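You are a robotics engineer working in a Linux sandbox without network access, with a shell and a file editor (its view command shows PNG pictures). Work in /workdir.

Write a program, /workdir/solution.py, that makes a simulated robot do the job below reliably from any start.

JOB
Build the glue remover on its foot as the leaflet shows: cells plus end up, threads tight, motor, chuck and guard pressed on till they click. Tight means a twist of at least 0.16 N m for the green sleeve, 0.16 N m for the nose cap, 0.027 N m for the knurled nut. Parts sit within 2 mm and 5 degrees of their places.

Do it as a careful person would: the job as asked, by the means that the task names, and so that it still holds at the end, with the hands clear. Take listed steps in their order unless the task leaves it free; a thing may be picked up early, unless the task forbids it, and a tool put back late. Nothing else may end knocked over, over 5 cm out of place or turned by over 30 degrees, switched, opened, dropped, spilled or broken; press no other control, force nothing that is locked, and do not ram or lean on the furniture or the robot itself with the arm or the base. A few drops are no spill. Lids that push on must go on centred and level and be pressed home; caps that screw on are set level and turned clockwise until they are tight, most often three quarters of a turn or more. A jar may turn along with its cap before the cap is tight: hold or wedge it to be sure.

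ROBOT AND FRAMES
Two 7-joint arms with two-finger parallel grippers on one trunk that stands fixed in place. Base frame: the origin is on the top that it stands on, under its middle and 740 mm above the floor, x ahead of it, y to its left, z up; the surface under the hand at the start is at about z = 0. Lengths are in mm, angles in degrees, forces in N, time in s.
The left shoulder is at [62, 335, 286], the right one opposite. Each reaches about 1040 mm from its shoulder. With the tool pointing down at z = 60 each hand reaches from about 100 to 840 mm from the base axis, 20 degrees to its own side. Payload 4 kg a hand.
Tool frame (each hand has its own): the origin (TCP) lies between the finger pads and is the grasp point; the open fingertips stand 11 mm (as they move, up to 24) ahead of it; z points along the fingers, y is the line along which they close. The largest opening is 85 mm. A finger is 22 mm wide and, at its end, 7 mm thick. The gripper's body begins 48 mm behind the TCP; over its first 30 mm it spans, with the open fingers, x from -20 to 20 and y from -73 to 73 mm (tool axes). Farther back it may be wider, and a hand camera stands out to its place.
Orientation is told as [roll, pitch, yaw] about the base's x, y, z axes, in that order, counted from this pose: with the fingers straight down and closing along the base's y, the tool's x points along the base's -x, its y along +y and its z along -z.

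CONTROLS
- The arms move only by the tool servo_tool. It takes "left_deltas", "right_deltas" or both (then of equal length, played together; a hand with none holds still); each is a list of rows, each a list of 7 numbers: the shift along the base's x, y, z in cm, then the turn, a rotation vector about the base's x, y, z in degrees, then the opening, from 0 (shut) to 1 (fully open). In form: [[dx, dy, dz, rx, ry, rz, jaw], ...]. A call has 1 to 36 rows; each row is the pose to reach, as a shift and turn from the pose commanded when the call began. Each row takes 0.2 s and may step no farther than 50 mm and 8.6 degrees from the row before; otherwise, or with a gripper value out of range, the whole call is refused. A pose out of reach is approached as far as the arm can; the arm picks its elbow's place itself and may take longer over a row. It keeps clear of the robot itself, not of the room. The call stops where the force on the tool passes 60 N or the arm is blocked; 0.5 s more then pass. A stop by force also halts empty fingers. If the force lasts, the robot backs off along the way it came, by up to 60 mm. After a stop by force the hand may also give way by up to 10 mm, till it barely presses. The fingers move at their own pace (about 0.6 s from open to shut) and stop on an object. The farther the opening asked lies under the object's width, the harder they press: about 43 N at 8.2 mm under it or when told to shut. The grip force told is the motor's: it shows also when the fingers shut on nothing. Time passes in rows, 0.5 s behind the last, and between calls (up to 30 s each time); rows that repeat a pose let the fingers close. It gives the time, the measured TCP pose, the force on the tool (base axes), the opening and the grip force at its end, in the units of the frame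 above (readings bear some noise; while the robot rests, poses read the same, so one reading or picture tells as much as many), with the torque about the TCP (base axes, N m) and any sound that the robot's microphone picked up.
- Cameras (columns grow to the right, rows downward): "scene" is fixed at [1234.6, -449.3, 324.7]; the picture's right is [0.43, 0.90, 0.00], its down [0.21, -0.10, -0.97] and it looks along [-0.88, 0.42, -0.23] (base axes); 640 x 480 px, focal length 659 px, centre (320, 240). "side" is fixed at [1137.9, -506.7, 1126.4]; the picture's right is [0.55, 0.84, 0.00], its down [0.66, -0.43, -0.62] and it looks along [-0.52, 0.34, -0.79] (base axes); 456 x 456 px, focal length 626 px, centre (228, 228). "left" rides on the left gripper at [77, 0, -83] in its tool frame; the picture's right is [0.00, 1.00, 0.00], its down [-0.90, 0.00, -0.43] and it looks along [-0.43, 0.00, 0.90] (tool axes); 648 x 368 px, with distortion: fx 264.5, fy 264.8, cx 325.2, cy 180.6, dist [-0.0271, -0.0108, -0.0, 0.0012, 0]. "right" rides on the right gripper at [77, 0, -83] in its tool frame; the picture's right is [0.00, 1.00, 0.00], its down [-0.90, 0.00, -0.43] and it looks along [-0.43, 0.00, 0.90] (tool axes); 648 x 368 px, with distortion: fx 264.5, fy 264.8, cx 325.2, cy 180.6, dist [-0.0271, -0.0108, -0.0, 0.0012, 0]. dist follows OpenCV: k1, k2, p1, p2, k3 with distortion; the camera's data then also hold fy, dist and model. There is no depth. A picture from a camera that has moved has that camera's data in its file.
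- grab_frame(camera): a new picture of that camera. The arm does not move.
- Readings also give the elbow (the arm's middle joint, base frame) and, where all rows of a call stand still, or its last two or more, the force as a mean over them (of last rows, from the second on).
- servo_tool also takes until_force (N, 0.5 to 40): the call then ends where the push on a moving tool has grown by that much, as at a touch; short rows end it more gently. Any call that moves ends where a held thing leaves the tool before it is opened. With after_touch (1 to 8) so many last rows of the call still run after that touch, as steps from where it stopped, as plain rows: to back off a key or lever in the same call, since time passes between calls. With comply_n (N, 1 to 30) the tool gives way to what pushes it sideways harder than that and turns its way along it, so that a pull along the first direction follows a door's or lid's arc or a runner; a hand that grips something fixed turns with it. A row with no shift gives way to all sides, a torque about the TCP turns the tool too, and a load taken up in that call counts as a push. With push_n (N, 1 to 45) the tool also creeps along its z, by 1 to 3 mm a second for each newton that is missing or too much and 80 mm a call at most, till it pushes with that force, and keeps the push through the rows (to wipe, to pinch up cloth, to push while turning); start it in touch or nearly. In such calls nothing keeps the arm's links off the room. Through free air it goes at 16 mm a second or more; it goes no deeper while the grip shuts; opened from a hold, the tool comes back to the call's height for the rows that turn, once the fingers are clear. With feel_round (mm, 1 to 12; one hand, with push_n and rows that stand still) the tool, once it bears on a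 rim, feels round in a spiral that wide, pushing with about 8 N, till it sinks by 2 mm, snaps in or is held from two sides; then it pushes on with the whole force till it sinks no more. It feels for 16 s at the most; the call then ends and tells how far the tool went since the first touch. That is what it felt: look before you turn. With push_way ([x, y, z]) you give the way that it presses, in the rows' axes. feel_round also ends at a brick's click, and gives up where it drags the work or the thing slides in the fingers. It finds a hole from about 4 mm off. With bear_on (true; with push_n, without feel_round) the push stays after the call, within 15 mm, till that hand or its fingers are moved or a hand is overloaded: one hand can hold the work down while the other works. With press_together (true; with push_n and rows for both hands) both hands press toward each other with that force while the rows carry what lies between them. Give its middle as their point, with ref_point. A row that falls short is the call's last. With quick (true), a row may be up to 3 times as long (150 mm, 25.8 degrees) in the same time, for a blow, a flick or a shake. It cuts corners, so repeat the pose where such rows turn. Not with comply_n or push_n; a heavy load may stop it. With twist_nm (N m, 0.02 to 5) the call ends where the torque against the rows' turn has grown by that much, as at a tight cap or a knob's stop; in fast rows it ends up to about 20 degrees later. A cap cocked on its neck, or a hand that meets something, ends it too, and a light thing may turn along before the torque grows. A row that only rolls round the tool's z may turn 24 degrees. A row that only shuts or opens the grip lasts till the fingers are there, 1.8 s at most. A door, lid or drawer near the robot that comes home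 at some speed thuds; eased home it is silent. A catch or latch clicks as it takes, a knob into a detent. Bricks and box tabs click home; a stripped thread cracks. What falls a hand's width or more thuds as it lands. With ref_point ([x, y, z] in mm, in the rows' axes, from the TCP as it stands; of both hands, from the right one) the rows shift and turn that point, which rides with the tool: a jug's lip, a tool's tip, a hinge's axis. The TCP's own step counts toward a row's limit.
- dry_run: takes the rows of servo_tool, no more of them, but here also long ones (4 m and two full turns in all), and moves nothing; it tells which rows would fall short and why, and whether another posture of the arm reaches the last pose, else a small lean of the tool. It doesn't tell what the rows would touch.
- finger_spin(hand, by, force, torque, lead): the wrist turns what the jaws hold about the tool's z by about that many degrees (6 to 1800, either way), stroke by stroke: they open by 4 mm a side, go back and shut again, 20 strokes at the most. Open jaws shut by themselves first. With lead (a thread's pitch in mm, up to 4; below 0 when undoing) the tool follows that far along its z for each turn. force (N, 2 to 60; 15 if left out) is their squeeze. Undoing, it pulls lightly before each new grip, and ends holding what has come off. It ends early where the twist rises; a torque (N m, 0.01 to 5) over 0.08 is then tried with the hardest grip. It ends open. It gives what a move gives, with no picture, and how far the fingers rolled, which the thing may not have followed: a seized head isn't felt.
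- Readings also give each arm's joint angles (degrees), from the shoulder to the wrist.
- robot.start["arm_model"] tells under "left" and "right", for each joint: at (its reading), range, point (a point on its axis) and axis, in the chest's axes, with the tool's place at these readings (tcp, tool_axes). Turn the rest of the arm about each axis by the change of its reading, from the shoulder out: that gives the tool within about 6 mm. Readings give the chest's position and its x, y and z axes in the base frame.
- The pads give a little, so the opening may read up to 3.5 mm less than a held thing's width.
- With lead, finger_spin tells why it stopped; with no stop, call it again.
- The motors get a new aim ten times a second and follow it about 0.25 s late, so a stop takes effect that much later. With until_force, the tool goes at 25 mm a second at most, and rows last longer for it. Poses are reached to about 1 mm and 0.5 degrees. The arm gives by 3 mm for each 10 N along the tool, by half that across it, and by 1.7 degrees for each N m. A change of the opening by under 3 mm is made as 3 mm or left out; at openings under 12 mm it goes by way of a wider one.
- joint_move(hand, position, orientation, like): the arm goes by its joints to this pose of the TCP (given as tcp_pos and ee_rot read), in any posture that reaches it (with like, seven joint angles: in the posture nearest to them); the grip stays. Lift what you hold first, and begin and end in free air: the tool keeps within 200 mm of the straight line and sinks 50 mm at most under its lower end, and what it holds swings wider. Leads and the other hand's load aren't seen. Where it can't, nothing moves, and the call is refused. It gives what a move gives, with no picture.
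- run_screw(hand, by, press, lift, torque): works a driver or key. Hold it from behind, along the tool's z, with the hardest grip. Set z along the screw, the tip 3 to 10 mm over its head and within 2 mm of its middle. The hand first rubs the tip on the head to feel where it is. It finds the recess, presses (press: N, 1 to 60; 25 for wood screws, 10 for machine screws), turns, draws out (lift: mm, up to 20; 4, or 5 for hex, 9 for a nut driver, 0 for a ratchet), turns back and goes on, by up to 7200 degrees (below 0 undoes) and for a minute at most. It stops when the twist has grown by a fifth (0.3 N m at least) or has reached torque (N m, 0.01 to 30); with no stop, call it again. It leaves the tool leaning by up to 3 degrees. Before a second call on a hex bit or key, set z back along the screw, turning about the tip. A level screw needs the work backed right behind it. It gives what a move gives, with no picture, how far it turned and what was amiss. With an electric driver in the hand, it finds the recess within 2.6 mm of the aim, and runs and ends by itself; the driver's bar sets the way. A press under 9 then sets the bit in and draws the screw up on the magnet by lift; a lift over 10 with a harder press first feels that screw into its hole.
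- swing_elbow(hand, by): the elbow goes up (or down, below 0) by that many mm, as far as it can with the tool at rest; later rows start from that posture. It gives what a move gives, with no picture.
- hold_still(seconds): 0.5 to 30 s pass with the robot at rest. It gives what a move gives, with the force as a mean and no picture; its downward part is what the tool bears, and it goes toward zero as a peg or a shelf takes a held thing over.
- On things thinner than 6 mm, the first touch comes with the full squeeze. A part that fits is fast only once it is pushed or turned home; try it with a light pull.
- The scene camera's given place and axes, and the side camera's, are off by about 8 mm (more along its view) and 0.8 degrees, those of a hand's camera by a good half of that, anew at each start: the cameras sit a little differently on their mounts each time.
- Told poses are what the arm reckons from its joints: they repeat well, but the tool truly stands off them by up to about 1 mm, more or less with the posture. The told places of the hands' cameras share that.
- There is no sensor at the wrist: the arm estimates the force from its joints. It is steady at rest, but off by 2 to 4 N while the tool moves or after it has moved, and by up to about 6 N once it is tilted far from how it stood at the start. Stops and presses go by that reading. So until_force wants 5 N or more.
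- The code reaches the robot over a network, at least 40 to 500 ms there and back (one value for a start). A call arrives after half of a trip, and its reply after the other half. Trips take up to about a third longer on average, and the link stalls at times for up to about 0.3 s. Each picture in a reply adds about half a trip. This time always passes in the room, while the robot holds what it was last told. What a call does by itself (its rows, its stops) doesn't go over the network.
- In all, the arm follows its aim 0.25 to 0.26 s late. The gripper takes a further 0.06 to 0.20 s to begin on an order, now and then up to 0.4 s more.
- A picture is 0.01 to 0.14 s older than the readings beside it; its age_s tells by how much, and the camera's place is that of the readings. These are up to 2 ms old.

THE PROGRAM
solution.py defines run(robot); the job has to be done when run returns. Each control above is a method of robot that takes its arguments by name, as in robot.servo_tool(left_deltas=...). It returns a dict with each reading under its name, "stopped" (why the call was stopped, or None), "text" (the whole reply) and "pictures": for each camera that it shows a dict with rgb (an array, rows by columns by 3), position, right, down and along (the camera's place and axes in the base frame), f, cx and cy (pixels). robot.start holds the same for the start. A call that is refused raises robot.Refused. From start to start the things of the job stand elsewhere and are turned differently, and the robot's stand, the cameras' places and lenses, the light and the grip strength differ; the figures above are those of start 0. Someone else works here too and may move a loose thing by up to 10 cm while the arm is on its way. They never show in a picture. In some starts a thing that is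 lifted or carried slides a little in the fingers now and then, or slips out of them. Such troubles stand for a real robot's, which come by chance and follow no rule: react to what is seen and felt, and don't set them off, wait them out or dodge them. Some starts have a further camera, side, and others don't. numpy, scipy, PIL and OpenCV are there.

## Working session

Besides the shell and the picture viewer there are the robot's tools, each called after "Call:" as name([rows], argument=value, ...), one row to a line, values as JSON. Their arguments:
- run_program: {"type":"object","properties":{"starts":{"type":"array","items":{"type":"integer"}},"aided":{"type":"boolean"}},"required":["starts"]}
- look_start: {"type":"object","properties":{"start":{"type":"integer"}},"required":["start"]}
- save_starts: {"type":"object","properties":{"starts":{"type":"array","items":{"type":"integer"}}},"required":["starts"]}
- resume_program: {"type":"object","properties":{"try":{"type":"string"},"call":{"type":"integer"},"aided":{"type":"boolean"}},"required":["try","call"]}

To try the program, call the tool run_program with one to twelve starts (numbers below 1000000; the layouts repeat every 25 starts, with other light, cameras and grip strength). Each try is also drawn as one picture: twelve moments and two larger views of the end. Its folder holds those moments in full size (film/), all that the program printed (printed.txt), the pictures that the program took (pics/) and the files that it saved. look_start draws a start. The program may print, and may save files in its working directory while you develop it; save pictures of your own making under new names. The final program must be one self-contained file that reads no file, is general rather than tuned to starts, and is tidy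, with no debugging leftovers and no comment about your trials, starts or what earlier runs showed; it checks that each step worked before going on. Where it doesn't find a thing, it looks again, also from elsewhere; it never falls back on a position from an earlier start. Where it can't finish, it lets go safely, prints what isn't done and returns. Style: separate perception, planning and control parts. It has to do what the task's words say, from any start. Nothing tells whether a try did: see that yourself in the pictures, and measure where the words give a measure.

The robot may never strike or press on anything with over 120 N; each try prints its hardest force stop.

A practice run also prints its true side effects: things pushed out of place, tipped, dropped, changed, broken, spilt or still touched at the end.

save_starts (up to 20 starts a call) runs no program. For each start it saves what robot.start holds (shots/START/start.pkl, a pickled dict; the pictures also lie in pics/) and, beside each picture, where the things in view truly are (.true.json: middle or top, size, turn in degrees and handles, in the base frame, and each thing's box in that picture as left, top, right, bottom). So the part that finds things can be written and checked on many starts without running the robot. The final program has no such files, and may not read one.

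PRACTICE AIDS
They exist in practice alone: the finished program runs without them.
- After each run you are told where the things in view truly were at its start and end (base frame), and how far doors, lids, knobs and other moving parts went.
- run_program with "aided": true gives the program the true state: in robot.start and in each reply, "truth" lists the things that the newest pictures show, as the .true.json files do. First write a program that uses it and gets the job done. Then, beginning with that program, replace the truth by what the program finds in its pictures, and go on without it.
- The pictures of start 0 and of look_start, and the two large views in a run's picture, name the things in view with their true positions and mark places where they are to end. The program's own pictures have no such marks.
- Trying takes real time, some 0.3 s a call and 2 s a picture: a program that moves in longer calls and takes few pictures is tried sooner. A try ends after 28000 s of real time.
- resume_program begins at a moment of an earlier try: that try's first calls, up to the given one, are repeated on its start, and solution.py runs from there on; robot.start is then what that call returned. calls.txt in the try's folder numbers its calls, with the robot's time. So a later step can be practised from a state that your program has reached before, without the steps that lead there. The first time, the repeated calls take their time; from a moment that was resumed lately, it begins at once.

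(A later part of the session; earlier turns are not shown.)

```bash
cd /workdir && cat src/00_head.py src/10_geometry.py src/20_shapes.py src/25_parts.py
```

```text
"""Builds the glue remover on its foot. Lengths are in mm, angles in degrees, forces in N."""

import itertools
from collections import namedtuple

import cv2
import numpy as np
from scipy.ndimage import gaussian_filter1d
from scipy.optimize import least_squares
from scipy.spatial import cKDTree
from scipy.spatial.transform import Rotation
# ======================================================================================
# Geometry
# ======================================================================================

X, Y, Z = np.eye(3)
TOOL_DOWN = np.diag([-1.0, 1.0, -1.0])


def unit(v):
    v = np.asarray(v, float)
    return v / np.maximum(np.linalg.norm(v, axis=-1, keepdims=True), 1e-12)


def norm(v):
    return np.linalg.norm(v, axis=-1)


def turn(rotvec):
    """Rotation matrix of a rotation vector in degrees."""
    return Rotation.from_rotvec(np.array(rotvec, float), degrees=True).as_matrix()


def turns_about(axis, degrees):
    """One rotation matrix for each angle."""
    K = np.cross(np.eye(3), axis)
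    angle = np.radians(degrees)[:, None, None]
    return np.eye(3) + np.sin(angle) * K + (1 - np.cos(angle)) * (K @ K)


def rotvec(R):
    return Rotation.from_matrix(R).as_rotvec(degrees=True)


def angles_of(R):
    """Roll, pitch and yaw of a rotation matrix."""
    pitch, yaw = float(np.degrees(np.arctan2(-R[2, 0], np.hypot(R[0, 0], R[1, 0])))), heading(R[:, 0])
    return [heading(((turn(Z * yaw) @ turn(Y * pitch)).T @ R)[1:, 1]), pitch, yaw]


def heading(v):
    return float(np.degrees(np.arctan2(v[1], v[0])))


def wrap(angle, period=360.0):
    return (angle + period / 2) % period - period / 2


def angle_between(a, b):
    return float(np.degrees(np.arccos(np.clip(unit(a) @ unit(b), -1, 1))))


def swing(a, b):
    """The smallest rotation that takes direction a to direction b."""
    axis = np.cross(a, b)
    if norm(axis) < 1e-9:
        axis = np.cross(a, X if abs(unit(a)[0]) < 0.9 else Y)
    return turn(unit(axis) * angle_between(a, b))


class Pose:
    """A place p and axes R (columns). Poses chain with @, and map points when called."""

    def __init__(self, p=(0, 0, 0), R=None):
        self.p = np.array(p, float)
        self.R = np.eye(3) if R is None else np.array(R, float)

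    def __matmul__(self, other):
        return Pose(self(other.p), self.R @ other.R)

    def __call__(self, points):
        return np.asarray(points, float) @ self.R.T + self.p

    def __repr__(self):
        return "(%.1f, %.1f, %.1f)" % tuple(self.p)

    @property
    def axis(self):
        return self.R[:, 2]

    @property
    def yaw(self):
        return heading(self.R[:, 0])

    def inv(self):
        return Pose(-self.p @ self.R, self.R.T)

    def local(self, points):
        return (np.asarray(points, float) - self.p) @ self.R

    def shifted(self, shift):
        return Pose(self.p + shift, self.R)

    def turned(self, R, about=None):
        about = self.p if about is None else about
        return Pose(about + R @ (self.p - about), R @ self.R)

    def toward(self, other, share):
        return Pose(self.p + share * (other.p - self.p), turn(share * rotvec(other.R @ self.R.T)) @ self.R)

    def gap(self, other):
        """Distance and angle to another pose."""
        return float(norm(other.p - self.p)), float(norm(rotvec(other.R @ self.R.T)))


def upright(p, yaw=0.0):
    return Pose(p, turn(Z * yaw))
# ======================================================================================
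# Shapes of the things
# ======================================================================================

class Lathe:
    """A turned solid. Each row (r, z, colour) of the profile begins a face; the rows run
    from the bottom round the outside to the top."""

    GRAIN = 0.1

    def __init__(self, profile, at=(0.0, 0.0)):
        self.rz = np.array([row[:2] for row in profile], float)
        self.colours = [row[2] for row in profile]
        self.at = np.array([*at, 0.0])
        along = np.roll(self.rz, -1, 0) - self.rz
        self.normals = unit(np.stack([along[:, 1], -along[:, 0]], 1))
        self.low = self.rz[:, 1].min() - 1
        width, height = int((self.rz[:, 0].max() + 1) / self.GRAIN), int((np.ptp(self.rz[:, 1]) + 2) / self.GRAIN)
        section = np.zeros((height, width), np.uint8)
        cv2.fillPoly(section, [np.round((self.rz - [0, self.low]) / self.GRAIN).astype(np.int32)], 1)
        self.section = cv2.erode(section, np.ones((5, 5), np.uint8)).astype(bool)

    def contains(self, points):
        points = points - self.at
        col = (np.hypot(points[..., 0], points[..., 1]) / self.GRAIN + 0.5).astype(int)
        row = ((points[..., 2] - self.low) / self.GRAIN + 0.5).astype(int)
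        return self.section[row.clip(0, self.section.shape[0] - 1), col.clip(0, self.section.shape[1] - 1)]

    def _ring(self, r, z, spacing):
        count = int(np.clip(2 * np.pi * r / spacing, 12, 120)) // 2 * 2
        angle = (np.arange(count) + 0.5) * 2 * np.pi / count
        out = np.stack([np.cos(angle), np.sin(angle), 0 * angle], 1)
        return self.at + r * out + z * Z, out, 2 * np.pi * r / count

    def edges(self, eye, spacing):
        """Rims and side lines that face the eye, as (points, tangents, weights)."""
        found = []
        for i, (r, z) in enumerate(self.rz):
            if r > 0:
                points, out, length = self._ring(r, z, spacing)
                sight = unit(eye - points)
                before, after = (((n[0] * out + n[1] * Z) * sight).sum(1) for n in self.normals[[i - 1, i]])
                fold = np.linalg.det(self.normals[[i - 1, i]])
                inner = 1.0 if self.colours[i - 1] != self.colours[i] else 0.3 * abs(fold)
                weight = np.where((before > 0) & (after > 0), inner, ((before > 0) != (after > 0)) * (fold > 0))
                found.append((points, np.cross(Z, out), weight * length))
            end = self.rz[(i + 1) % len(self.rz)]
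            normal, e = self.normals[i], eye - self.at
            if normal[0] > 0.2 and r > 0 and np.hypot(*e[:2]) > 1e-6:
                cosine = (normal[0] * r + normal[1] * (z - e[2])) / (normal[0] * np.hypot(*e[:2]))
                if abs(cosine) < 1:
                    length = norm(end - self.rz[i])
                    count = max(1, round(length / spacing))
                    share = (np.arange(count)[:, None] + 0.5) / count
                    for side in (-1, 1):
                        out = turn(Z * (heading(e) + side * np.degrees(np.arccos(cosine))))[:, 0]
                        a, b = self.at + r * out + z * Z, self.at + end[0] * out + end[1] * Z
                        found.append((a + share * (b - a), np.tile(unit(b - a), (count, 1)),
                                      np.full(count, length / count)))
        return found

    def faces(self, spacing):
        """Samples of the surface, as (points, normals, areas, colour)."""
        found = []
        for i, start in enumerate(self.rz):
            along = self.rz[(i + 1) % len(self.rz)] - start
            count = max(1, round(norm(along) / spacing))
            for share in (np.arange(count) + 0.5) / count:
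                r, z = start + share * along
                if r > 0:
                    points, out, length = self._ring(r, z, spacing)
                    found.append((points, self.normals[i, 0] * out + self.normals[i, 1] * Z,
                                  np.full(len(points), length * norm(along) / count), self.colours[i]))
        return found


class Slab:
    """A box of one colour, with its middle at a pose."""

    def __init__(self, size, pose, colour):
        self.half, self.pose, self.colour = np.array(size, float) / 2, pose, colour

    def contains(self, points):
        return (np.abs(self.pose.local(points)) < self.half - 0.2).all(-1)

    def edges(self, eye, spacing):
        found, e = [], self.pose.local(eye)
        for k, (a, b) in itertools.product(range(3), itertools.product((-1, 1), repeat=2)):
            i, j = (k + 1) % 3, (k + 2) % 3
            facing = int(a * e[i] > self.half[i]) + int(b * e[j] > self.half[j])
            if facing:
                count = int(np.clip(2 * self.half[k] / spacing, 1, 50))
                points = np.zeros((count, 3))
                points[:, i], points[:, j] = a * self.half[i], b * self.half[j]
                points[:, k] = ((np.arange(count) + 0.5) / count * 2 - 1) * self.half[k]
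                found.append((self.pose(points), np.tile(self.pose.R[:, k], (count, 1)),
                              np.full(count, 2 * self.half[k] / count * (1.0 if facing == 1 else 0.6))))
        return found

    def rims(self):
        """Points close together on the edges round the top."""
        corners = np.array([[-1, -1, 1], [1, -1, 1], [1, 1, 1], [-1, 1, 1]]) * self.half
        return self.pose(np.vstack([np.linspace(a, b, int(norm(b - a) / 1.5) + 2)
                                    for a, b in zip(corners, np.roll(corners, 1, 0))]))

    def faces(self, spacing):
        found = []
        counts = np.clip(np.round(2 * self.half / spacing), 1, 24).astype(int)
        for k, side in itertools.product(range(3), (-1, 1)):
            ticks = [[side] if i == k else (np.arange(n) + 0.5) / n * 2 - 1 for i, n in enumerate(counts)]
            points = self.pose(np.array(list(itertools.product(*ticks))) * self.half)
            area = 4 * self.half.prod() / self.half[k] / len(points)
            found.append((points, np.tile(side * self.pose.R[:, k], (len(points), 1)),
                          np.full(len(points), area), self.colour))
        return found


def disc(r, low, high, colour, at=(0.0, 0.0)):
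    return Lathe([(0, low, colour), (r, low, colour), (r, high, colour), (0, high, colour)], at)


class Shape:
    """Solids, with circles drawn on their tops and undersides; these marks are (x, y, z, r, weight)."""

    def __init__(self, solids, marks=(), spacing=2.0, under_marks=()):
        self.solids, self.spacing = solids, spacing
        self.marks = [(*mark, 1) for mark in marks] + [(*mark, -1) for mark in under_marks]
        faces = [face for solid in solids for face in solid.faces(spacing * 1.3)]
        self.points, self.normals, self.areas = (np.concatenate([f[k] for f in faces]) for k in range(3))
        self.colours = np.concatenate([np.full(len(f[0]), COLOURS.index(f[3])) for f in faces])
        self.bounds = np.vstack([self.points] + [solid.rims() for solid in solids if isinstance(solid, Slab)])
        self.low, self.high = self.points.min(0), self.points.max(0)
        self.middle = (self.low + self.high) / 2
        self.reach = float(norm(self.points - self.middle).max())
        self.march = np.linspace(0, 1, int(np.clip(2 * self.reach, 40, 100)))

    def contains(self, points):
        return np.any([solid.contains(points) for solid in self.solids], 0)

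    def hides(self, points, eye):
        """Which points this shape hides from the eye."""
        sight = unit(eye - points)
        nearest = ((self.middle - points) * sight).sum(1)
        passing = np.flatnonzero(norm(points + nearest[:, None] * sight - self.middle) < self.reach)
        first = np.maximum(nearest[passing] - self.reach, 0.7)[:, None]
        steps = first + self.march * np.maximum(nearest[passing, None] + self.reach - first, 0)
        hidden = np.zeros(len(points), bool)
        hidden[passing] = self.contains(points[passing, None] + sight[passing, None] * steps[..., None]).any(1)
        return hidden

    def outline(self, eye):
        """Edges seen from the eye: points, tangents and weights, in the shape's frame."""
        found = [edge for solid in self.solids for edge in solid.edges(eye, self.spacing)]
        for x, y, z, r, weight, facing in self.marks:
            if (eye[2] - z) * facing > 0:
                count = int(np.clip(6 * r, 12, 40)) // 2 * 2
                angle = np.arange(count) * 2 * np.pi / count
                out = np.stack([np.cos(angle), np.sin(angle), 0 * angle], 1)
                found.append(([x, y, z] + r * out, np.cross(Z, out), np.full(count, weight * 2 * np.pi * r / count)))
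        points, tangents, weights = (np.concatenate([f[k] for f in found]) for k in range(3))
        keep = weights > 0.01
        keep[keep] = ~self.hides(points[keep], eye)
        return points[keep], tangents[keep], weights[keep]

    def skin(self, eye):
        """Surface samples seen from the eye: points, colours and weights."""
        facing = (self.normals * unit(eye - self.points)).sum(1)
        keep = facing > 0.35
        keep[keep] = ~self.hides(self.points[keep], eye)
        return self.points[keep], self.colours[keep], (self.areas * facing)[keep]


class Group:
    """Shapes at fixed poses, to be fitted as one."""

    def __init__(self, members):
        self.members, self.middle = members, members[-1][1](members[-1][0].middle)

    def outline(self, eye):
        found = []
        for member in self.members:
            shape, pose = member
            points, tangents, weights = shape.outline(pose.local(eye))
            points = pose(points)
            for other in self.members:
                if other is not member:
                    weights = weights * ~other[0].hides(other[1].local(points), other[1].local(eye))
            found.append((points[weights > 0], tangents[weights > 0] @ pose.R.T, weights[weights > 0]))
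        return (np.concatenate([f[k] for f in found]) for k in range(3))
# ======================================================================================
# The things of the job: colours, sizes and how they fit together
# ======================================================================================

# Each colour is a mix of rows: mean and spread of its tint (see tints_of) from the mat's, and share.
TINTS = {
    "mat": [(0, 0, -.05, .025, .025, .22, .9), (0, -.01, -.65, .035, .035, .3, .1)],
    "table": [(.38, -.61, .23, .025, .04, .22, .9), (.39, -.62, -.4, .035, .05, .3, .1)],
    "block": [(.42, -.51, .1, .04, .06, .22, .85), (.43, -.5, -.7, .04, .07, .3, .15)],
    "white": [(.2, -.24, .5, .035, .06, .25, .85), (.17, -.21, -.2, .04, .06, .3, .15)],
    "metal": [(.17, -.18, .25, .04, .04, .42, .75), (.08, -.08, -.4, .05, .05, .3, .15), (.3, -.36, -.2, .07, .12, .35, .1)],
    "black": [(.18, -.19, -1.0, .04, .05, .4, .68), (.06, -.04, -1.6, .07, .07, .45, .22), (.34, -.47, -1.4, .07, .16, .5, .1)],
    "purple": [(.36, .31, -.58, .13, .12, .33, .41), (.42, .54, -.83, .07, .07, .26, .4), (.25, .03, .03, .08, .1, .28, .19)],
    "pine": [(.02, -.33, -.11, .09, .1, .42, .3), (-.34, -.46, -.66, .13, .06, .24, .4), (-.13, -.37, -.4, .09, .05, .23, .3)],
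    "green": [(-.76, -.92, -.5, .09, .07, .27, .6), (-.53, -.76, -.46, .17, .13, .45, .3), (-1.1, -1.1, -1.5, .17, .14, .42, .1)],
    "orange": [(.83, -.82, -.42, .05, .1, .35, .46), (.9, -1.03, -.7, .05, .13, .3, .28), (.71, -.55, -.22, .06, .1, .36, .26)],
    "brass": [(.4, -1.01, -.37, .05, .11, .33, .48), (.32, -.72, -.26, .06, .15, .56, .4), (.49, -1.3, -.9, .06, .21, .33, .12)]}
GROUND = ("mat", "table", "block")
COLOURS = ["any", *TINTS]

MAT_TOP, PLATE_TOP, BLOCK_TOP = 0.3, 13.3, 16.0
SCREWS = np.array([[x, y, PLATE_TOP + 0.4] for x in (-45.25, 45.25) for y in (-28.15, 28.15)])
POCKET_OFFSET, PIN_OFFSET = 9.7, 13.0

FOOT = Shape(
    [Slab((110, 76, PLATE_TOP), Pose(Z * PLATE_TOP / 2), "metal"),
     Lathe([(0, 13.3, "any"), (23, 13.3, "black"), (23, 21, "black"), (20.2, 21, "black"),
            (20.2, 29.2, "black"), (0, 29.2, "black")])],
    [(*screw, 1.55, 3.0) for screw in SCREWS] + [(side * POCKET_OFFSET, 0, 29.3, 9.3, 0.5) for side in (-1, 1)], 3.0)
CELL = Shape(
    [Lathe([(0, 0, "purple"), (8.85, 0, "purple"), (8.85, 33.9, "purple"), (7.0, 33.9, "white"), (3.45, 33.9, "metal"),
            (3.45, 35, "metal"), (0, 35, "metal")])], spacing=1.6)
BRIDGE = Shape(
    [disc(19.7, 0, 8, "white")] + [disc(1.2, 8, 16, "brass", (0, side * PIN_OFFSET)) for side in (-1, 1)]
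    + [Slab((28, 5, 0.2), Pose(Z * 8.1), "brass")],
    under_marks=[(side * POCKET_OFFSET, 0, 0, 9.2, 0.7) for side in (-1, 1)])
BOARD = Shape(
    [disc(19.5, 0, 1.6, "pine")] + [disc(3.0, 1.6, 4.2, "metal", (side * 9, 0)) for side in (-1, 1)],
    [(0, side * PIN_OFFSET, 1.6, r, 1.5) for side in (-1, 1) for r in (1.63, 3.46)],
    under_marks=[(0, side * PIN_OFFSET, 0, 1.63, 3.0) for side in (-1, 1)])
CUP = Shape(
    [Lathe([(0, 4, "orange"), (16.2, 4, "orange"), (16.2, 0, "orange"), (19.4, 0, "orange"), (19.4, 14.9, "orange"),
            (14.9, 15, "orange"), (14.35, 14.2, "orange"), (14.35, 7.1, "orange"), (0, 7.1, "orange")])],
    [(0, side * PIN_OFFSET, 7.1, 1.6, 2.5) for side in (-1, 1)],
    under_marks=[(0, side * PIN_OFFSET, 4, 1.6, 2.5) for side in (-1, 1)])
MOTOR = Shape(
    [Lathe([(0, 0, "black"), (13.5, 0, "black"), (13.85, 3.6, "metal"), (13.85, 37.4, "metal"), (5, 38, "metal"),
            (5, 40.8, "metal"), (1.4, 40.8, "metal"), (1.4, 56.7, "metal"), (0, 56.7, "metal")])])
SLEEVE = Shape(
    [Lathe([(21, 0, "green"), (23.05, 0, "green"), (23.05, 72, "green"), (21.8, 72, "green"), (21.7, 78, "green"),
            (20.3, 78, "green")])], spacing=3.0)
CAP = Shape(
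    [Lathe([(22, 0, "black"), (24, 0, "black"), (24, 11.6, "black"), (7.4, 16.3, "black"), (7.4, 18.8, "black"),
            (5.35, 18.8, "black"), (5.35, 13, "black"), (22, 8, "black")])])
CHUCK = Shape(
    [Lathe([(1.5, 0, "brass"), (5.75, 0, "brass"), (5.75, 16, "brass"), (3.8, 16, "brass"), (3.8, 22, "brass"),
            (2.9, 24, "brass"), (1.6, 24, "brass")])], spacing=1.2)
ROD = Shape([disc(1.5, 0, 50, "metal")], spacing=1.5)
NUT = Shape(
    [Lathe([(4.2, 0, "metal"), (7.05, 0, "metal"), (7.05, 8.9, "metal"), (4.5, 11.9, "metal"), (1.6, 11.9, "black"),
            (1.6, 8, "black"), (4.2, 7, "black")])], spacing=1.0)
GUARD = Shape(
    [Lathe([(7.3, 0, "white"), (10.7, 0, "white"), (10.2, 9.8, "white"), (10.2, 67.1, "white"), (8.5, 70.1, "white"),
            (0, 70.1, "white"), (0, 68, "black"), (7.3, 68, "black")])])
BLOCK = Shape([Slab((220, 56, BLOCK_TOP), Pose(Z * BLOCK_TOP / 2), "block")], spacing=5.0)
PEDESTAL = Shape([disc(11, BLOCK_TOP, 25, "block", (-75, 0))], spacing=4.0)
LEAFLET = Shape([Slab((420, 305, 1), Pose([0, -22, 132.5], turn(X * 60.3)), "white")], spacing=8.0)
LEAFLET_STAND = Shape([Slab((420, 190, 2), Pose([0, 2, 1]), "any")], spacing=12.0)
POST = Shape([disc(56, 0, 280, "any")], spacing=12.0)

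# The table top in the frame of the foot, which is bolted to it. Walls stand behind it and to its left.
TABLE_LOW, TABLE_HIGH = np.array([-700.0, -370.0]), np.array([700.0, 480.0])

# Heights of a part's bottom on its way home: it may first touch at entry, has found its way when it
# is under caught, can be let go at lodged, and ends at seat.
Heights = namedtuple("Heights", "entry caught lodged seat")
# Fingertips this far apart press on the part at this height.
Click = namedtuple("Click", "height opening")
# The thread's pitch, the squeeze and the torque (N m) to turn it with, and the fingertips' height on the part.
Thread = namedtuple("Thread", "pitch squeeze torque tips")


# A part's slope is the angle between its axis and the vertical.
UP, SIDE, DOWN = 0, 90, 180


def slope_of(pose):
    return angle_between(pose.axis, Z)


def lies(pose):
    return abs(pose.axis[2]) < 0.7


class Part:
    """A part of the kit. The pads may hold it within band, a range of heights, but not within spared;
    in a tight spot also by its neck (heights and radius), and by its knobs (their width) when it is too
    thin to be taken off a top. It is centred on its host, or else stands offset along the foot's x.
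    rests are the slopes at which it stays on a level top, a keyed part has to be turned like its host,
    and stand is its place on the parts block."""

    def __init__(self, name, shape, colours, band, heights, host=None, offset=0.0, fastening=None, spared=None,
                 neck=None, knobs=None, rests=(UP, SIDE, DOWN), keyed=False, stand=None):
        self.name, self.shape, self.colours, self.band, self.spared = name, shape, colours, band, spared
        self.heights, self.host, self.offset, self.fastening = Heights(*heights), host, offset, fastening
        self.neck, self.knobs, self.rests, self.keyed, self.stand = neck, knobs, rests, keyed, stand
        self.radius, self.height = float(shape.solids[0].rz[:, 0].max()), float(shape.solids[0].rz[:, 1].max())
        self.centre = float(np.average(shape.points[:, 2], weights=shape.areas))
        self.flat, self.slender = self.height < self.radius, self.radius < 3
        self.plain = Shape(shape.solids[:1]) if keyed else shape
        self.rims = np.vstack([solid.rz + [abs(solid.at[0]), 0] for solid in shape.solids if isinstance(solid, Lathe)])

    def lift(self, slope):
        """How high the part's origin is when it touches a top at this slope."""
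        return float((self.rims @ [np.sin(np.radians(slope)), -np.cos(np.radians(slope))]).max())

    def resting(self, slope, p=(0, 0, 0), yaw=0.0):
        """The pose with the part's middle over p, on a top at p's height."""
        R = turn(Z * yaw) @ turn(Y * slope)
        return Pose(np.array(p, float) + Z * self.lift(slope) - (R @ self.shape.middle) * [1, 1, 0], R)

    def rest_of(self, pose):
        """The resting slope that is nearest to a pose."""
        return min(self.rests, key=lambda rest: abs(rest - slope_of(pose)))

    def leans(self, pose):
        return abs(self.rest_of(pose) - slope_of(pose)) > 4

    def reversed(self, pose):
        """The part end for end, at the same place."""
        return pose.turned(turn(pose.R[:, 1] * 180), pose(Z * self.centre))


# The parts in the order of the leaflet's steps.
PARTS = [
    Part("first cell", CELL, ("purple",), (13, 33), (30, 22, 18, 18), offset=-POCKET_OFFSET),
    Part("second cell", CELL, ("purple",), (13, 33), (42, 22, 18, 18), offset=POCKET_OFFSET),
    Part("contact bridge", BRIDGE, ("white",), (1, 8), (53, 50.5, 49, 49), rests=(UP, SIDE, 157), keyed=True),
    Part("round board", BOARD, ("pine",), (-2, 1.6), (65, 61.5, 60.5, 57), "contact bridge", knobs=24.0,
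         rests=(UP, DOWN), keyed=True, stand=(-75, 0, 25)),
    Part("motor cup", CUP, ("orange",), (2, 15), (63, 59.8, 58.6, 58.6), "contact bridge", keyed=True),
    Part("motor", MOTOR, ("metal", "black"), (10, 37), (74, 70, 67, 66), "motor cup", fastening=Click(37.6, 14.0),
         rests=(UP, SIDE)),
    Part("green sleeve", SLEEVE, ("green",), (4, 72), (76, 30, 27, 22), fastening=Thread(1.7, 20, 0.35, 64.0),
         spared=(54, 63)),
    Part("nose cap", CAP, ("black",), (2, 11.5), (102, 99.8, 98.5, 94), fastening=Thread(1.5, 20, 0.35, 2.0)),
    Part("brass chuck", CHUCK, ("brass",), (1, 16), (124, 119, 115, 114), "motor", fastening=Click(24.0, 0.0),
         neck=(17, 22, 3.8), rests=(UP, SIDE)),
    Part("steel rod", ROD, ("metal",), (17, 50), (139, 133, 124, 124), "brass chuck", rests=(UP, SIDE), stand=(85, 0, 3)),
    Part("knurled nut", NUT, ("metal",), (1, 9), (175, 134.5, 132, 130), "steel rod", fastening=Thread(0.7, 10, 0.05, 1.5)),
    Part("rod guard", GUARD, ("white",), (11, 67), (175, 112.2, 111, 110), "knurled nut", fastening=Click(70.1, 0.0))]
NAMED = {part.name: part for part in PARTS}
```

```bash
cd /workdir && cat src/30_vision.py
```

```text
# ======================================================================================
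# Perception: pictures, and fitting shapes to them
# ======================================================================================

def fingertip(width):
    """How far the fingertips stand ahead of the TCP at this opening."""
    return 24.3 - 57.3 + np.sqrt(57.3 ** 2 - (width / 2 - 5) ** 2)


def finger_boxes(width):
    """Lower and upper corners of boxes round the hand's +y half, in the tool frame."""
    tip, inner = fingertip(width), width / 2
    return np.array([[[-11.8, inner - 0.6, tip - 40], [11.8, inner + 14.5, tip + 1]],
                     [[-20, inner - 5, tip - 62], [20, inner + 34, tip - 35]],
                     [[-24, -1, -110], [24, 76, -44]]])


def tints_of(rgb):
    """log(R/G), log(B/G) and the log of the brightness of each pixel."""
    level = np.log(cv2.GaussianBlur(np.asarray(rgb, np.float32)[..., :3], (0, 0), 0.6) + 4)
    return np.dstack([level[..., 0] - level[..., 1], level[..., 2] - level[..., 1], level.mean(2)])


def mat_tint(rgb):
    """The blue mat's tint in a picture, which tells the camera's colour cast and gain."""
    tint, pixels = np.array([-0.21, 0.2, 4.65], np.float32), tints_of(rgb)[::3, ::3].reshape(-1, 3)
    for radius in (0.16, 0.1, 0.06, 0.05):
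        near = norm(pixels[:, :2] - tint[:2]) < radius
        if near.sum() > 100:
            tint = np.median(pixels[near], 0)
    return tint


class View:
    """A picture with its camera. For a hand camera, tool and width tell where the fingers are."""

    def __init__(self, picture, mount=None, tool=None, width=None, mat=None):
        axes = np.array([picture["right"], picture["down"], picture["along"]], float).T
        self.told = Pose(picture["position"], Rotation.from_matrix(axes).as_matrix())
        self.camera = self.told if mount is None else self.told @ mount
        self.focal = np.array([picture["f"], picture.get("fy", picture["f"])], float)
        self.centre = np.array([picture["cx"], picture["cy"]], float)
        self.lens = np.array(picture.get("dist", np.zeros(5)), float)
        self.rgb = np.asarray(picture["rgb"])[..., :3].astype(np.float32)
        self.size = np.array(self.rgb.shape[1::-1])
        self.tool, self.width = tool, width
        self.mat = mat_tint(self.rgb) if mat is None else mat
        self._slopes, self._densities = {}, {}

    def _distort(self, xy):
        k1, k2, p1, p2, k3 = self.lens[:5]
        x, y = xy[..., 0], xy[..., 1]
        r2 = np.minimum(x * x + y * y, 3.0)
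        gain = 1 + r2 * (k1 + r2 * (k2 + r2 * k3))
        return np.stack([x * gain + 2 * p1 * x * y + p2 * (r2 + 2 * x * x),
                         y * gain + p1 * (r2 + 2 * y * y) + 2 * p2 * x * y], -1)

    def project(self, points, camera=None):
        local = (camera or self.camera).local(points)
        return self._distort(local[..., :2] / np.maximum(local[..., 2:], 1.0)) * self.focal + self.centre

    def rays(self, pixels):
        seen = (np.asarray(pixels, float) - self.centre) / self.focal
        xy = seen.copy()
        for _ in range(8):
            xy += seen - self._distort(xy)
        return unit(np.concatenate([xy, np.ones_like(xy[..., :1])], -1) @ self.camera.R.T)

    def at_height(self, pixels, z):
        rays = self.rays(pixels)
        return self.camera.p + rays * ((z - self.camera.p[2]) / np.minimum(rays[..., 2:], -1e-3))

    def jacobian(self, points):
        """Pixels per mm of shift, for each point: (n, 2, 3)."""
        here = self.project(points)
        return np.stack([self.project(points + 0.1 * e) - here for e in np.eye(3)], -1) / 0.1

    def scale(self, point):
        """Pixels per mm at a point."""
        return self.focal[0] / np.maximum(self.camera.local(point)[..., 2], 1.0)

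    def sees(self, points, border=4):
        """Which points lie in the picture and aren't behind the hand."""
        pixels = self.project(points)
        seen = ((pixels > border) & (pixels < self.size - 1 - border)).all(-1) & (self.camera.local(points)[:, 2] > 20)
        if self.tool is not None:
            eye = self.tool.local(self.camera.p)
            for mirror in ([1, 1, 1], [1, -1, 1]):
                ray = (self.tool.local(points) - eye) * mirror
                ray[np.abs(ray) < 1e-6] = 1e-6
                cuts = (finger_boxes(self.width)[:, :, None] - eye * mirror) / ray
                enter, leave = cuts.min(1).max(-1), cuts.max(1).min(-1)
                seen &= ~((enter < leave) & (enter < 1) & (leave > 0)).any(0)
        return seen

    def uncovered(self, things):
        """A mask of the pixels that show neither the hand nor these things."""
        grid = np.dstack(np.meshgrid(*(np.arange(1.5, n, 4) for n in self.size)))
        mask = self.sees(self.camera.p + 300 * self.rays(grid.reshape(-1, 2)), 0).reshape(grid.shape[:2])
        mask = cv2.resize(mask.astype(np.uint8), tuple(self.size), interpolation=cv2.INTER_NEAREST)
        for shape, pose in things:
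            local = self.camera.local(pose(shape.points))
            ahead = local[:, 2] > 0.4 * norm(local)
            if ahead.sum() > 2:
                hull = cv2.convexHull(np.round(self.project(pose(shape.points[ahead]))).astype(np.int32))
                cv2.fillConvexPoly(mask, hull, 0)
                cv2.polylines(mask, [hull], True, 0, 3)
        return mask.astype(np.float32)

    def _density(self, colour):
        """How likely each pixel's tint is for a colour, and a level under which it hardly is."""
        if colour not in self._densities:
            tints, rows = tints_of(self.rgb) - self.mat, np.array(TINTS[colour], np.float32)
            peaks = rows[:, 6] / rows[:, 3:6].prod(1)
            density = sum(peak * np.exp(-0.5 * (((tints - row[:3]) / row[3:6]) ** 2).sum(-1))
                          for peak, row in zip(peaks, rows))
            self._densities[colour] = density, 0.012 * (rows[:, 6] @ peaks)
        return self._densities[colour]

    def likeness(self, colour):
        """For each pixel, the odds (0 to 1) that it shows this colour and not the ground."""
        density, floor = self._density(colour)
        return density / (density + floor + sum(self._density(other)[0] for other in GROUND if other != colour))

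    def bareness(self):
        """For each pixel, the odds that it shows the ground."""
        density = sum(self._density(colour)[0] for colour in GROUND)
        return density / (density + 3.0)

    def slopes(self, blur=0.0):
        """Edge strength (0 to 1) times the cosine and sine of twice the edge's normal angle."""
        if blur not in self._slopes:
            if blur:
                self._slopes[blur] = cv2.GaussianBlur(self.slopes(), (0, 0), blur)
            else:
                level = cv2.GaussianBlur(np.log(self.rgb + 18), (0, 0), 0.7)
                grey = level.mean(2, keepdims=True)
                level = 2.0 * (level - grey) + 0.6 * grey
                gx, gy = (cv2.Scharr(level, -1, *d) / 32 for d in ((1, 0), (0, 1)))
                field = np.dstack([(gx * gx - gy * gy).sum(2), 2 * (gx * gy).sum(2)])
                size = np.sqrt(norm(field)) + 1e-6
                ridge = (size / cv2.dilate(size, np.ones((3, 3), np.uint8))) ** 2
                self._slopes[0.0] = field * (ridge / (size * size + 0.035 ** 2))[..., None]
        return self._slopes[blur]


def sample(image, pixels):
    """Bilinear look-up; pixels has the shape (n, m, 2)."""
    return cv2.remap(image, pixels.astype(np.float32), None, cv2.INTER_LINEAR, borderMode=cv2.BORDER_CONSTANT)


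def unhidden(view, points, others):
    seen = view.sees(points)
    for shape, pose in others:
        seen &= ~shape.hides(pose.local(points), pose.local(view.camera.p))
    return seen


def outline_in(view, shape, pose, others=()):
    """The shape's visible edges: points, pixels, normals in the picture and weights."""
    points, tangents, weights = shape.outline(pose.local(view.camera.p))
    points, tangents = pose(points), tangents @ pose.R.T
    seen = unhidden(view, points, others) & (points[:, 2] > -0.5)
    points, tangents, weights = points[seen], tangents[seen], weights[seen]
    pixels = view.project(points)
    along = (view.project(points + 0.1 * tangents) - pixels) / 0.1
    return points, pixels, unit(along) @ [[0, 1], [-1, 0]], weights * norm(along)


def edge_support(view, pixels, normals, blur=0.0):
    """How well edges in the picture agree with these normals; pixels has the shape (n, m, 2)."""
    double = np.stack([normals[:, 0] ** 2 - normals[:, 1] ** 2, 2 * normals[:, 0] * normals[:, 1]], -1)
    return (sample(view.slopes(blur), pixels) * double[:, None]).sum(-1)


def edge_score(views, shape, pose, others=()):
    got = total = 0.0
    for view in views:
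        _, pixels, normals, weights = outline_in(view, shape, pose, others)
        if len(pixels):
            near = pixels[:, None] + np.array([-0.5, 0, 0.5])[:, None] * normals[:, None]
            got += weights @ edge_support(view, near, normals).max(1)
            total += weights.sum()
    return got / (total + 10.0)


def colour_score(views, shape, pose, others=()):
    got = total = 0.0
    for view in views:
        points, colours, weights = shape.skin(pose.local(view.camera.p))
        points = pose(points)
        weights = weights * unhidden(view, points, others) * view.scale(points)
        for colour in set(colours[weights > 0]) - {COLOURS.index("any")}:
            own = colours == colour
            got += weights[own] @ sample(view.likeness(COLOURS[colour]), view.project(points[own])[None])[0]
            total += weights[own].sum()
    return got / (total + 1e-6)


def bare_share(views, points, others=()):
    """The share of these points at which the pictures show the ground."""
    got, total = 0.0, 1e-6
    for view in views:
        seen = unhidden(view, points, others)
        got += sample(view.bareness(), view.project(points)[None])[0] @ seen
        total += seen.sum()
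    return got / total


def surround_score(views, shape, pose, others=()):
    """The share of bare ground just outside a thing's silhouette."""
    got, total = 4.0, 5.0
    others = [thing for thing in others if thing[0] not in (BLOCK, PEDESTAL)]
    for view in views:
        pixels = view.project(pose(shape.points))
        hull = cv2.convexHull(pixels.astype(np.float32))[:, 0]
        edges = np.roll(hull, -1, 0) - hull
        lengths = np.r_[0, np.cumsum(norm(edges))]
        ticks = np.linspace(0, lengths[-1], 48, endpoint=False)
        k = np.searchsorted(lengths, ticks, "right") - 1
        ring = hull[k] + unit(edges[k]) * (ticks - lengths[k])[:, None] \
            + unit(edges[k]) @ [[0, -1], [1, 0]] * (2.5 + 1.5 * view.scale(pose.p))
        seen = unhidden(view, view.at_height(ring, 1.0), others)
        got += sample(view.bareness(), ring[None])[0] @ seen
        total += seen.sum()
    return got / total


def agreement(views, shape, pose, shifts, others, blur):
    """For each shift of a pose, how well edges and colours agree with the pictures."""
    score = np.zeros(len(shifts))
    for view in views:
        middle = pose(shape.middle)
        moves = (view.project(middle + shifts) - view.project(middle)).astype(np.float32)
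        points, pixels, normals, weights = outline_in(view, shape, pose, others)
        if len(points):
            score += (0.5 + blur) * weights @ edge_support(view, pixels[:, None] + moves, normals, blur) / weights.sum()
        points, colours, weights = shape.skin(pose.local(view.camera.p))
        weights = weights * unhidden(view, pose(points), others)
        for colour in set(colours[weights > 0]) - {COLOURS.index("any")}:
            own = np.flatnonzero(colours == colour)[::3]
            moved = view.project(pose(points[own]))[:, None] + moves
            score += weights[own] @ sample(view.likeness(COLOURS[colour]), moved) * 3 / weights.sum()
    return score


def seek(views, shape, pose, span, turns=(0,), others=(), axes=np.eye(3), steps=13):
    """Slide a pose along the first two axes, and turn it about the third, to where edges and colours agree."""
    ticks = np.linspace(-span, span, steps)
    shifts = np.array(list(itertools.product(ticks, ticks, [0]))) @ axes.T
    options = []
    for angle in turns:
        turned = pose.turned(turn(axes[:, 2] * angle), pose(shape.middle))
        score = agreement(views, shape, turned, shifts, others, 1.5) - 0.01 * norm(shifts) / span
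        options.append((score.max(), turned.shifted(shifts[score.argmax()])))
    return max(options, key=lambda option: option[0])[1]


def seek_freely(views, shape, middle, span, others, count=10):
    """The likeliest poses of a thing at any slope whose middle is within span of this point."""
    shifts = np.array(list(itertools.product(np.linspace(-span, span, 9), repeat=3)))
    options = []
    for slope in np.linspace(0, 180, 10):
        for yaw in np.linspace(0, 360, int(np.sin(np.radians(slope)) * 15) + 1, endpoint=False):
            R = turn(Z * yaw) @ turn(Y * slope)
            pose = Pose(middle - R @ shape.middle, R)
            score = agreement(views, shape, pose, shifts, others, 2.5) - 9 * (pose(shape.points)[:, 2].min() + shifts[:, 2] < -4)
            options.append((score.max(), pose.shifted(shifts[score.argmax()])))
    return [pose for _, pose in sorted(options, key=lambda option: -option[0])[:count]]


def nearest_edges(view, pixels, normals, reach):
    """For each pixel, the offset along its normal of the likeliest edge, and that edge's strength."""
    step = 0.5
    offsets = np.arange(-reach - 1, reach + 1.01, step)
    tangents = normals @ [[0, 1], [-1, 0]]
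    line = pixels[:, None] + offsets[:, None] * normals[:, None]
    colour = sum(sample(view.rgb, line + side * tangents[:, None]) for side in (-0.7, 0, 0.7)) / 3
    slope = norm(colour[:, 2:] - colour[:, :-2]) / (np.sqrt(colour[:, 1:-1].mean((1, 2)))[:, None] + 4)
    slope = gaussian_filter1d(slope, 0.8, axis=1, mode="nearest")
    mid, low, high, offsets = slope[:, 1:-1], slope[:, :-2], slope[:, 2:], offsets[2:-2]
    strength = mid * mid / (mid * mid + 0.7 ** 2) * ((mid >= low) & (mid > high))
    best = (strength * np.sqrt(mid) * np.exp(-(offsets / reach) ** 2)).argmax(1)
    rows = np.arange(len(best))
    mid, low, high = mid[rows, best], low[rows, best], high[rows, best]
    return offsets[best] + step * (0.5 * (high - low) / np.maximum(2 * mid - low - high, 1e-6)).clip(-1, 1), \
        strength[rows, best]


def refine(views, shape, pose, freedom, axes=np.eye(3), others=(), reaches=(4, 3, 2, 2, 1.5, 1.5)):
    """Fit a shape's pose to edges. freedom gives how far it may be expected to shift (3 values)
    and turn (3 values), along the given axes, about its middle. Its size may be a little off."""
    prior, firmness = pose, 1 / np.maximum(np.r_[freedom, 0.007], 1e-3) ** 2
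    for reach in reaches:
        middle = pose(shape.middle)
        rows, misses, weights = [], [], []
        for view in views:
            points, pixels, normals, weight = outline_in(view, shape, pose, others)
            if len(points):
                offset, strength = nearest_edges(view, pixels, normals, reach)
                pull = np.einsum("ni,nij->nj", normals, view.jacobian(points))
                rows.append(np.c_[pull @ axes, np.radians(np.cross(points - middle, pull)) @ axes,
                                  (pull * (points - middle)).sum(1)])
                misses.append(offset)
                weights.append(weight * strength / 8)
        if not rows:
            break
        rows, misses, weights = np.vstack(rows), np.concatenate(misses), np.concatenate(weights)
        drift = np.r_[(middle - prior(shape.middle)) @ axes, rotvec(pose.R @ prior.R.T) @ axes, 0]
        step = np.zeros(7)
        for width in reach * np.array([1.0, 0.6, 0.4, 0.3]):
            trust = weights / (1 + ((misses - rows @ step) / width) ** 2) ** 2 / 0.3 ** 2
            step = np.linalg.solve((rows.T * trust) @ rows + np.diag(firmness),
                                   (rows.T * trust) @ misses - firmness * drift)
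        pose = pose.turned(turn(axes @ step[3:6]), middle).shifted(axes @ step[:3])
    return pose
```

```bash
cd /workdir && cat src/35_search.py
```

```text
# ======================================================================================
# Perception: searching the table for things
# ======================================================================================

GRAIN = 2.0


def plan_grid(frame, low, high):
    """A grid of points on the table, between two corners given in a frame."""
    x, y = np.meshgrid(*(np.arange(a, b, GRAIN) for a, b in zip(low, high)))
    return frame(np.dstack([x, y, 0 * x]))


def plan_evidence(views, masks, colours, points):
    """How much the pictures show these colours at each point of a grid."""
    got, total = np.zeros(points.shape[:2], np.float32), 1e-2
    for view, mask in zip(views, masks):
        pixels, local = view.project(points), view.camera.local(points)
        weight = sample(mask, pixels) * (local[..., 2] > 0.5 * norm(local)) * (view.focal[0] / norm(local)) ** 2
        got += weight * sample(np.max([view.likeness(colour) for colour in colours], 0), pixels)
        total = total + weight
    return got / total


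def footprint(points):
    """A filter that answers to a patch in the form of these points, with nothing round it."""
    half = int(norm(points[:, :2]).max() / GRAIN) + 6
    fine = np.zeros((8 * half + 4, 8 * half + 4), np.uint8)
    for x, y in np.round(points[:, :2] * 4 / GRAIN + 4 * half + 1.5).astype(int):
        fine[y, x] = 1
    gap = int(np.clip(half, 9, 31)) // 2 * 2 + 1
    fine = cv2.morphologyEx(fine, cv2.MORPH_CLOSE, np.ones((gap, gap), np.uint8))
    ring = cv2.dilate(fine, cv2.getStructuringElement(cv2.MORPH_ELLIPSE, (33, 33))) - fine
    return cv2.resize((fine / fine.sum() - 0.8 * ring / ring.sum()).astype(np.float32) * 16, None, fx=0.25, fy=0.25,
                      interpolation=cv2.INTER_AREA)


def patches(layers, grid, yaws, count):
    """The likeliest places and yaws of a thing. Each layer is a plan of evidence and the points that it should show."""
    answers = np.array([sum(cv2.filter2D(evidence, -1, footprint(points @ turn(Z * yaw).T),
                                         borderType=cv2.BORDER_REPLICATE) for evidence, points in layers) for yaw in yaws])
    best, found = answers.max(0), []
    for _ in range(count):
        row, col = np.unravel_index(best.argmax(), best.shape)
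        if best[row, col] < 0.12:
            break
        found.append((grid[row, col], heading(grid[0, 1] - grid[0, 0]) + yaws[answers[:, row, col].argmax()]))
        cv2.circle(best, (int(col), int(row)), int(norm(layers[0][1][:, :2]).max() / GRAIN) + 3, 0, -1)
    return found


def best_views(views, shape, pose, others=(), count=3):
    """The views that show most of a thing, and largest."""
    points = pose(shape.points[::max(1, len(shape.points) // 40)])
    shown = np.array([unhidden(view, points, others).mean() for view in views])
    worth = shown ** 2 * [view.scale(pose.p) for view in views]
    return [views[k] for k in np.argsort(-worth)[:count] if shown[k] > 0.4 and worth[k] > 0.4 * worth.max()]


def rating(views, shape, pose, others=()):
    """How well the pictures agree with a thing at this pose, from 0 to 1."""
    return max(edge_score(views, shape, pose, others), 0.0) * colour_score(views, shape, pose, others) ** 0.5


def settle(views, shape, pose, freedom, others=()):
    """Fit a guessed pose to the views that show it best. Gives its rating and the pose."""
    views = best_views(views, shape, pose, others)
    pose = refine(views, shape, pose, freedom, others=others, reaches=(5, 3.5, 2.5, 2, 1.5))
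    return rating(views, shape, pose, others), pose


def search_foot(view, grid):
    """The foot's rating and pose, but for a half turn."""
    mask = view.uncovered([])
    layers = [(plan_evidence([view], [mask], ("metal", "black"), grid + Z * PLATE_TOP), FOOT.points),
              (plan_evidence([view], [mask], ("black",), grid + Z * 24), FOOT.points[FOOT.points[:, 2] > 20])]
    fits = [settle([view], FOOT, upright(p, yaw), [12, 12, 0, 0, 0, 5])
            for p, yaw in patches(layers, grid, np.arange(0, 180, 6), 4)]
    return max(fits, key=lambda fit: fit[0], default=(0.0, None))


def fit_foot_freely(view, expected, others):
    """The foot's rating and pose in a close picture from a camera whose place is still unsure."""
    guesses = [expected] + [seek([view], FOOT, expected.shifted(view.camera.axis * depth), 16, (0,), others, view.camera.R, 17)
                            for depth in range(-16, 17, 8)]
    _, found = search_foot(view, plan_grid(expected, (-150, -150), (150, 150)))
    if found is not None:
        found = upright(found.p, expected.yaw + wrap(found.yaw - expected.yaw, 180))
        guesses += [found.shifted(unit(found.p - view.camera.p) * depth) for depth in range(-24, 25, 8)]
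    return max((settle([view], FOOT, guess, [8, 8, 8, 1, 1, 3], others) for guess in guesses), key=lambda fit: fit[0])


def facing_mat(views, foot):
    """The foot's pose turned so that its y points across the wide part of the mat."""
    def mat_behind(frame):
        grid = plan_grid(frame, (-400, 125), (400, 200))
        return plan_evidence(views, [view.uncovered([]) for view in views], ("mat",), grid).mean()

    return max((foot, foot.turned(turn(Z * 180))), key=mat_behind)


def search_leaflet(views, foot):
    """The leaflet's rating and pose, from the line where it meets the mat behind the foot."""
    grid = plan_grid(foot, (-480, 40), (480, 400))
    mat = plan_evidence(views, [view.uncovered([]) for view in views], ("mat",), grid)
    paper = plan_evidence(views, [view.uncovered([]) for view in views], ("white", "metal"), grid + Z * 10)
    along, across = np.meshgrid(np.arange(-130, 131) * GRAIN, np.arange(-80, 81) * GRAIN)
    best = []
    for yaw in range(-30, 31, 2):
        x, y, _ = np.moveaxis(np.dstack([along, across, 0 * along]) @ turn(Z * yaw), -1, 0)
        front, face = (np.abs(x) < 210) & (y < 0) & (y > -25), (np.abs(x) < 210) & (y > 4) & (y < 30)
        answer = sum(cv2.filter2D(plan, -1, (strip / strip.sum()).astype(np.float32), borderType=cv2.BORDER_CONSTANT)
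                     for plan, strip in ((mat, front), (paper, face)))
        at = np.unravel_index(answer.argmax(), answer.shape)
        best.append((answer[at], upright(grid[at], foot.yaw + yaw) @ Pose(-Y * LEAFLET.low[1])))
    answer, pose = max(best, key=lambda found: found[0])
    return answer / 2, refine(views, LEAFLET, pose, [25, 8, 0, 0, 0, 2], foot.R, reaches=(14, 10, 7, 5))


def screw_pixels(view, foot, others):
    """The dark sockets of the foot's screws in a picture, as (index, pixel)."""
    grey, found = np.log(view.rgb.mean(2) + 10), []
    for index, screw in enumerate(foot(SCREWS)):
        if unhidden(view, screw + 6 * np.array([X, Y, -X, -Y]), others).all():
            size, guess = view.scale(screw), view.project(screw)
            dip = cv2.GaussianBlur(grey, (0, 0), 1.7 * size) - cv2.GaussianBlur(grey, (0, 0), 0.9 * size)
            offsets = np.dstack(np.meshgrid(*[np.linspace(-2.5, 2.5, 101) * size] * 2))
            depth = cv2.remap(dip, (guess + offsets).astype(np.float32), None, cv2.INTER_CUBIC)
            if depth.max() > 0.04:
                weight = np.maximum(depth - 0.7 * depth.max(), 0)
                found.append((index, guess + (offsets * weight[..., None]).sum((0, 1)) / weight.sum()))
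    return found


def solve_mount(sightings, foot):
    """How a hand's camera sits off its told place, and the foot's pose, from sightings of the screws
    as (view, index, pixel). Also gives the typical miss in pixels."""
    def unpack(x):
        return Pose(x[:3], turn(x[3:6])), upright(np.r_[foot.p[:2], MAT_TOP] + x[6:9], foot.yaw + x[9])

    def misses(x):
        mount, place = unpack(x)
        return np.concatenate([view.project(place(SCREWS[index]), view.told @ mount) - pixel
                               for view, index, pixel in sightings])

    expected = np.array([6, 6, 6, 0.5, 0.5, 0.5, 30, 30, 0.15, 5])
    x = np.zeros(10)
    for width in (3.0, 0.6):
        x = least_squares(lambda x: np.r_[misses(x), 0.4 * x / expected], x, loss="soft_l1", f_scale=width).x
    return *unpack(x), float(np.median(np.abs(misses(x))))


def mark_contrast(views, shape, pose, others):
    """How much a round part's marks differ from what lies to both sides of them."""
    contrast, turns = 0.0, turns_about(Z, np.array([-17, -13, -3, 0, 3, 13, 17]))
    for view, (x, y, z, _, _, facing) in itertools.product(views, shape.marks):
        eye, points = pose.local(view.camera.p), turns @ [x, y, z]
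        if (eye[2] - z) * facing > 0 and not shape.hides(points[3:4], eye)[0] and unhidden(view, pose(points[3:4]), others)[0]:
            level = np.log(sample(view.rgb, view.project(pose(points))[None])[0] + 10)
            mark = level[2:5].mean(0)
            contrast += np.sqrt(max((mark - level[:2].mean(0)) @ (mark - level[5:].mean(0)), 0))
    return contrast / len(views)


def turned_to_marks(views, shape, pose, others=()):
    """Find the turn about its axis at which a round part's holes or pins fit the pictures."""
    options = [pose @ upright((0, 0, 0), yaw) for yaw in range(-90, 90, 6)]
    scores = np.array([edge_score(views, shape, option, others) + 0.1 * mark_contrast(views, shape, option, others)
                       for option in options])
    return refine(views, shape, options[scores.argmax()], [1, 1, 0, 0, 0, 3], pose.R, others, (1.5, 1.5, 1.5))


def fit_resting(views, part, pose, others=(), span=0.0, wobble=0.0):
    """Fit a part that rests on a top, where it may lean by wobble. Gives its rating and pose."""
    shape, lying = part.shape, abs(pose.axis[2]) < 0.97
    views = best_views(views, shape, pose, others)
    if span:
        pose = seek(views, shape, pose, span, (-18, -9, 0, 9, 18) if lying else (0,), others)
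    score, pose = settle(views, shape, pose, [6, 6, 0, wobble, wobble, 10 * lying], others)
    if part.keyed and score > 0.1 and not lying:
        pose = turned_to_marks(views, shape, pose, others)
    return loose_rating(views, shape, pose, others), pose


def fit_leaning(views, part, pose, others):
    """Fit a part at any slope and height. Gives its rating and pose."""
    views = best_views(views, part.shape, pose, others)
    pose = refine(views, part.plain, pose, [5, 5, 5, 12, 12, 0], pose.R, others, (7, 5, 4, 3))
    if part.keyed and edge_score(views, part.plain, pose, others) > 0.2:
        pose = turned_to_marks(views, part.shape, pose, others)
    pose = refine(views, part.shape, pose, [3, 3, 3, 8, 8, 3 * part.keyed], pose.R, others, (3, 2.5, 2, 1.5))
    return loose_rating(views, part.shape, pose, others), pose


def loose_rating(views, shape, pose, others):
    """The rating of a thing with bare ground round it. What looks like the rod must also end like it."""
    score = rating(views, shape, pose, others)
    if shape is ROD and lies(pose):
        score -= 0.8 * max(rating(views, shape, pose @ Pose(Z * shift), others) for shift in (-50, 50))
    return score * (0.3 + 0.7 * surround_score(views, shape, pose, others))


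def plus_end_lead(views, pose, others=()):
    """From -1 to 1: how clearly a cell's bright plus end is the one that its axis points to."""
    angle = np.radians(np.arange(0, 360, 30))
    rings = np.vstack([r * np.c_[np.cos(angle), np.sin(angle), 0 * angle] for r in (2.0, 4.0, 5.5)])
    got, total = 0.0, 0.3
    for view, (end, height) in itertools.product(views, ((1, 34.3), (-1, 0.0))):
        points = pose(rings + Z * height)
        weight = max(end * pose.axis @ unit(view.camera.p - points[0]) - 0.3, 0) * unhidden(view, points, others) / len(rings)
        brightness = sample(tints_of(view.rgb) - view.mat, view.project(points)[None])[0, :, 2]
        got += end * weight.sum() * np.clip((brightness.mean() + 0.75) / 0.3, -1, 1)
        total += weight.sum()
    return got / total


def level_axes(tool):
    """Upright axes whose y is nearest to the line along which the fingers close."""
    closing = unit(tool.R[:, 1] * [1, 1, 0])
    return np.array([np.cross(closing, Z), closing, Z]).T


def fit_gripped(view, part, pose, others):
    """The pose in the tool frame of a part that the fingers have just shut on where it rested."""
    closing = view.tool.R[:, 1]
    crosswise = abs(pose.axis @ closing) < 0.7
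    if crosswise:
        pose = pose.turned(swing(pose.axis, pose.axis - closing * (pose.axis @ closing)), pose(part.shape.middle))
    pose = pose.shifted(-closing * view.tool.local(pose(Z * part.height / 2))[1])
    freedom = [0.05 if part.slender else 1.0, 0.3, 0.3, 0.2, 0.3, 1.0 if part.keyed else 0.3]
    return view.tool.inv() @ refine([view], part.shape, pose, freedom, level_axes(view.tool), others, (4, 3, 2, 1.5, 1.5))


def fit_held(view, part, held):
    """The pose in the tool frame of a carried part, which may have slid between the pads."""
    shape, axes, expected = part.shape, view.tool.R[:, [2, 0, 1]], view.tool @ held
    best, needed = expected, edge_score([view], shape, expected) + 0.1
    for start in (expected, seek([view], shape, expected, 9, range(-20, 21, 5), axes=axes, steps=19)):
        pose = refine([view], shape, start, [2, 2, 0.2, 0.2, 0.2, 4], axes)
        score = edge_score([view], shape, pose)
        if score > needed + 0.15 and not part.slender:
            best, needed = pose, score - 0.15
    return view.tool.inv() @ best
```

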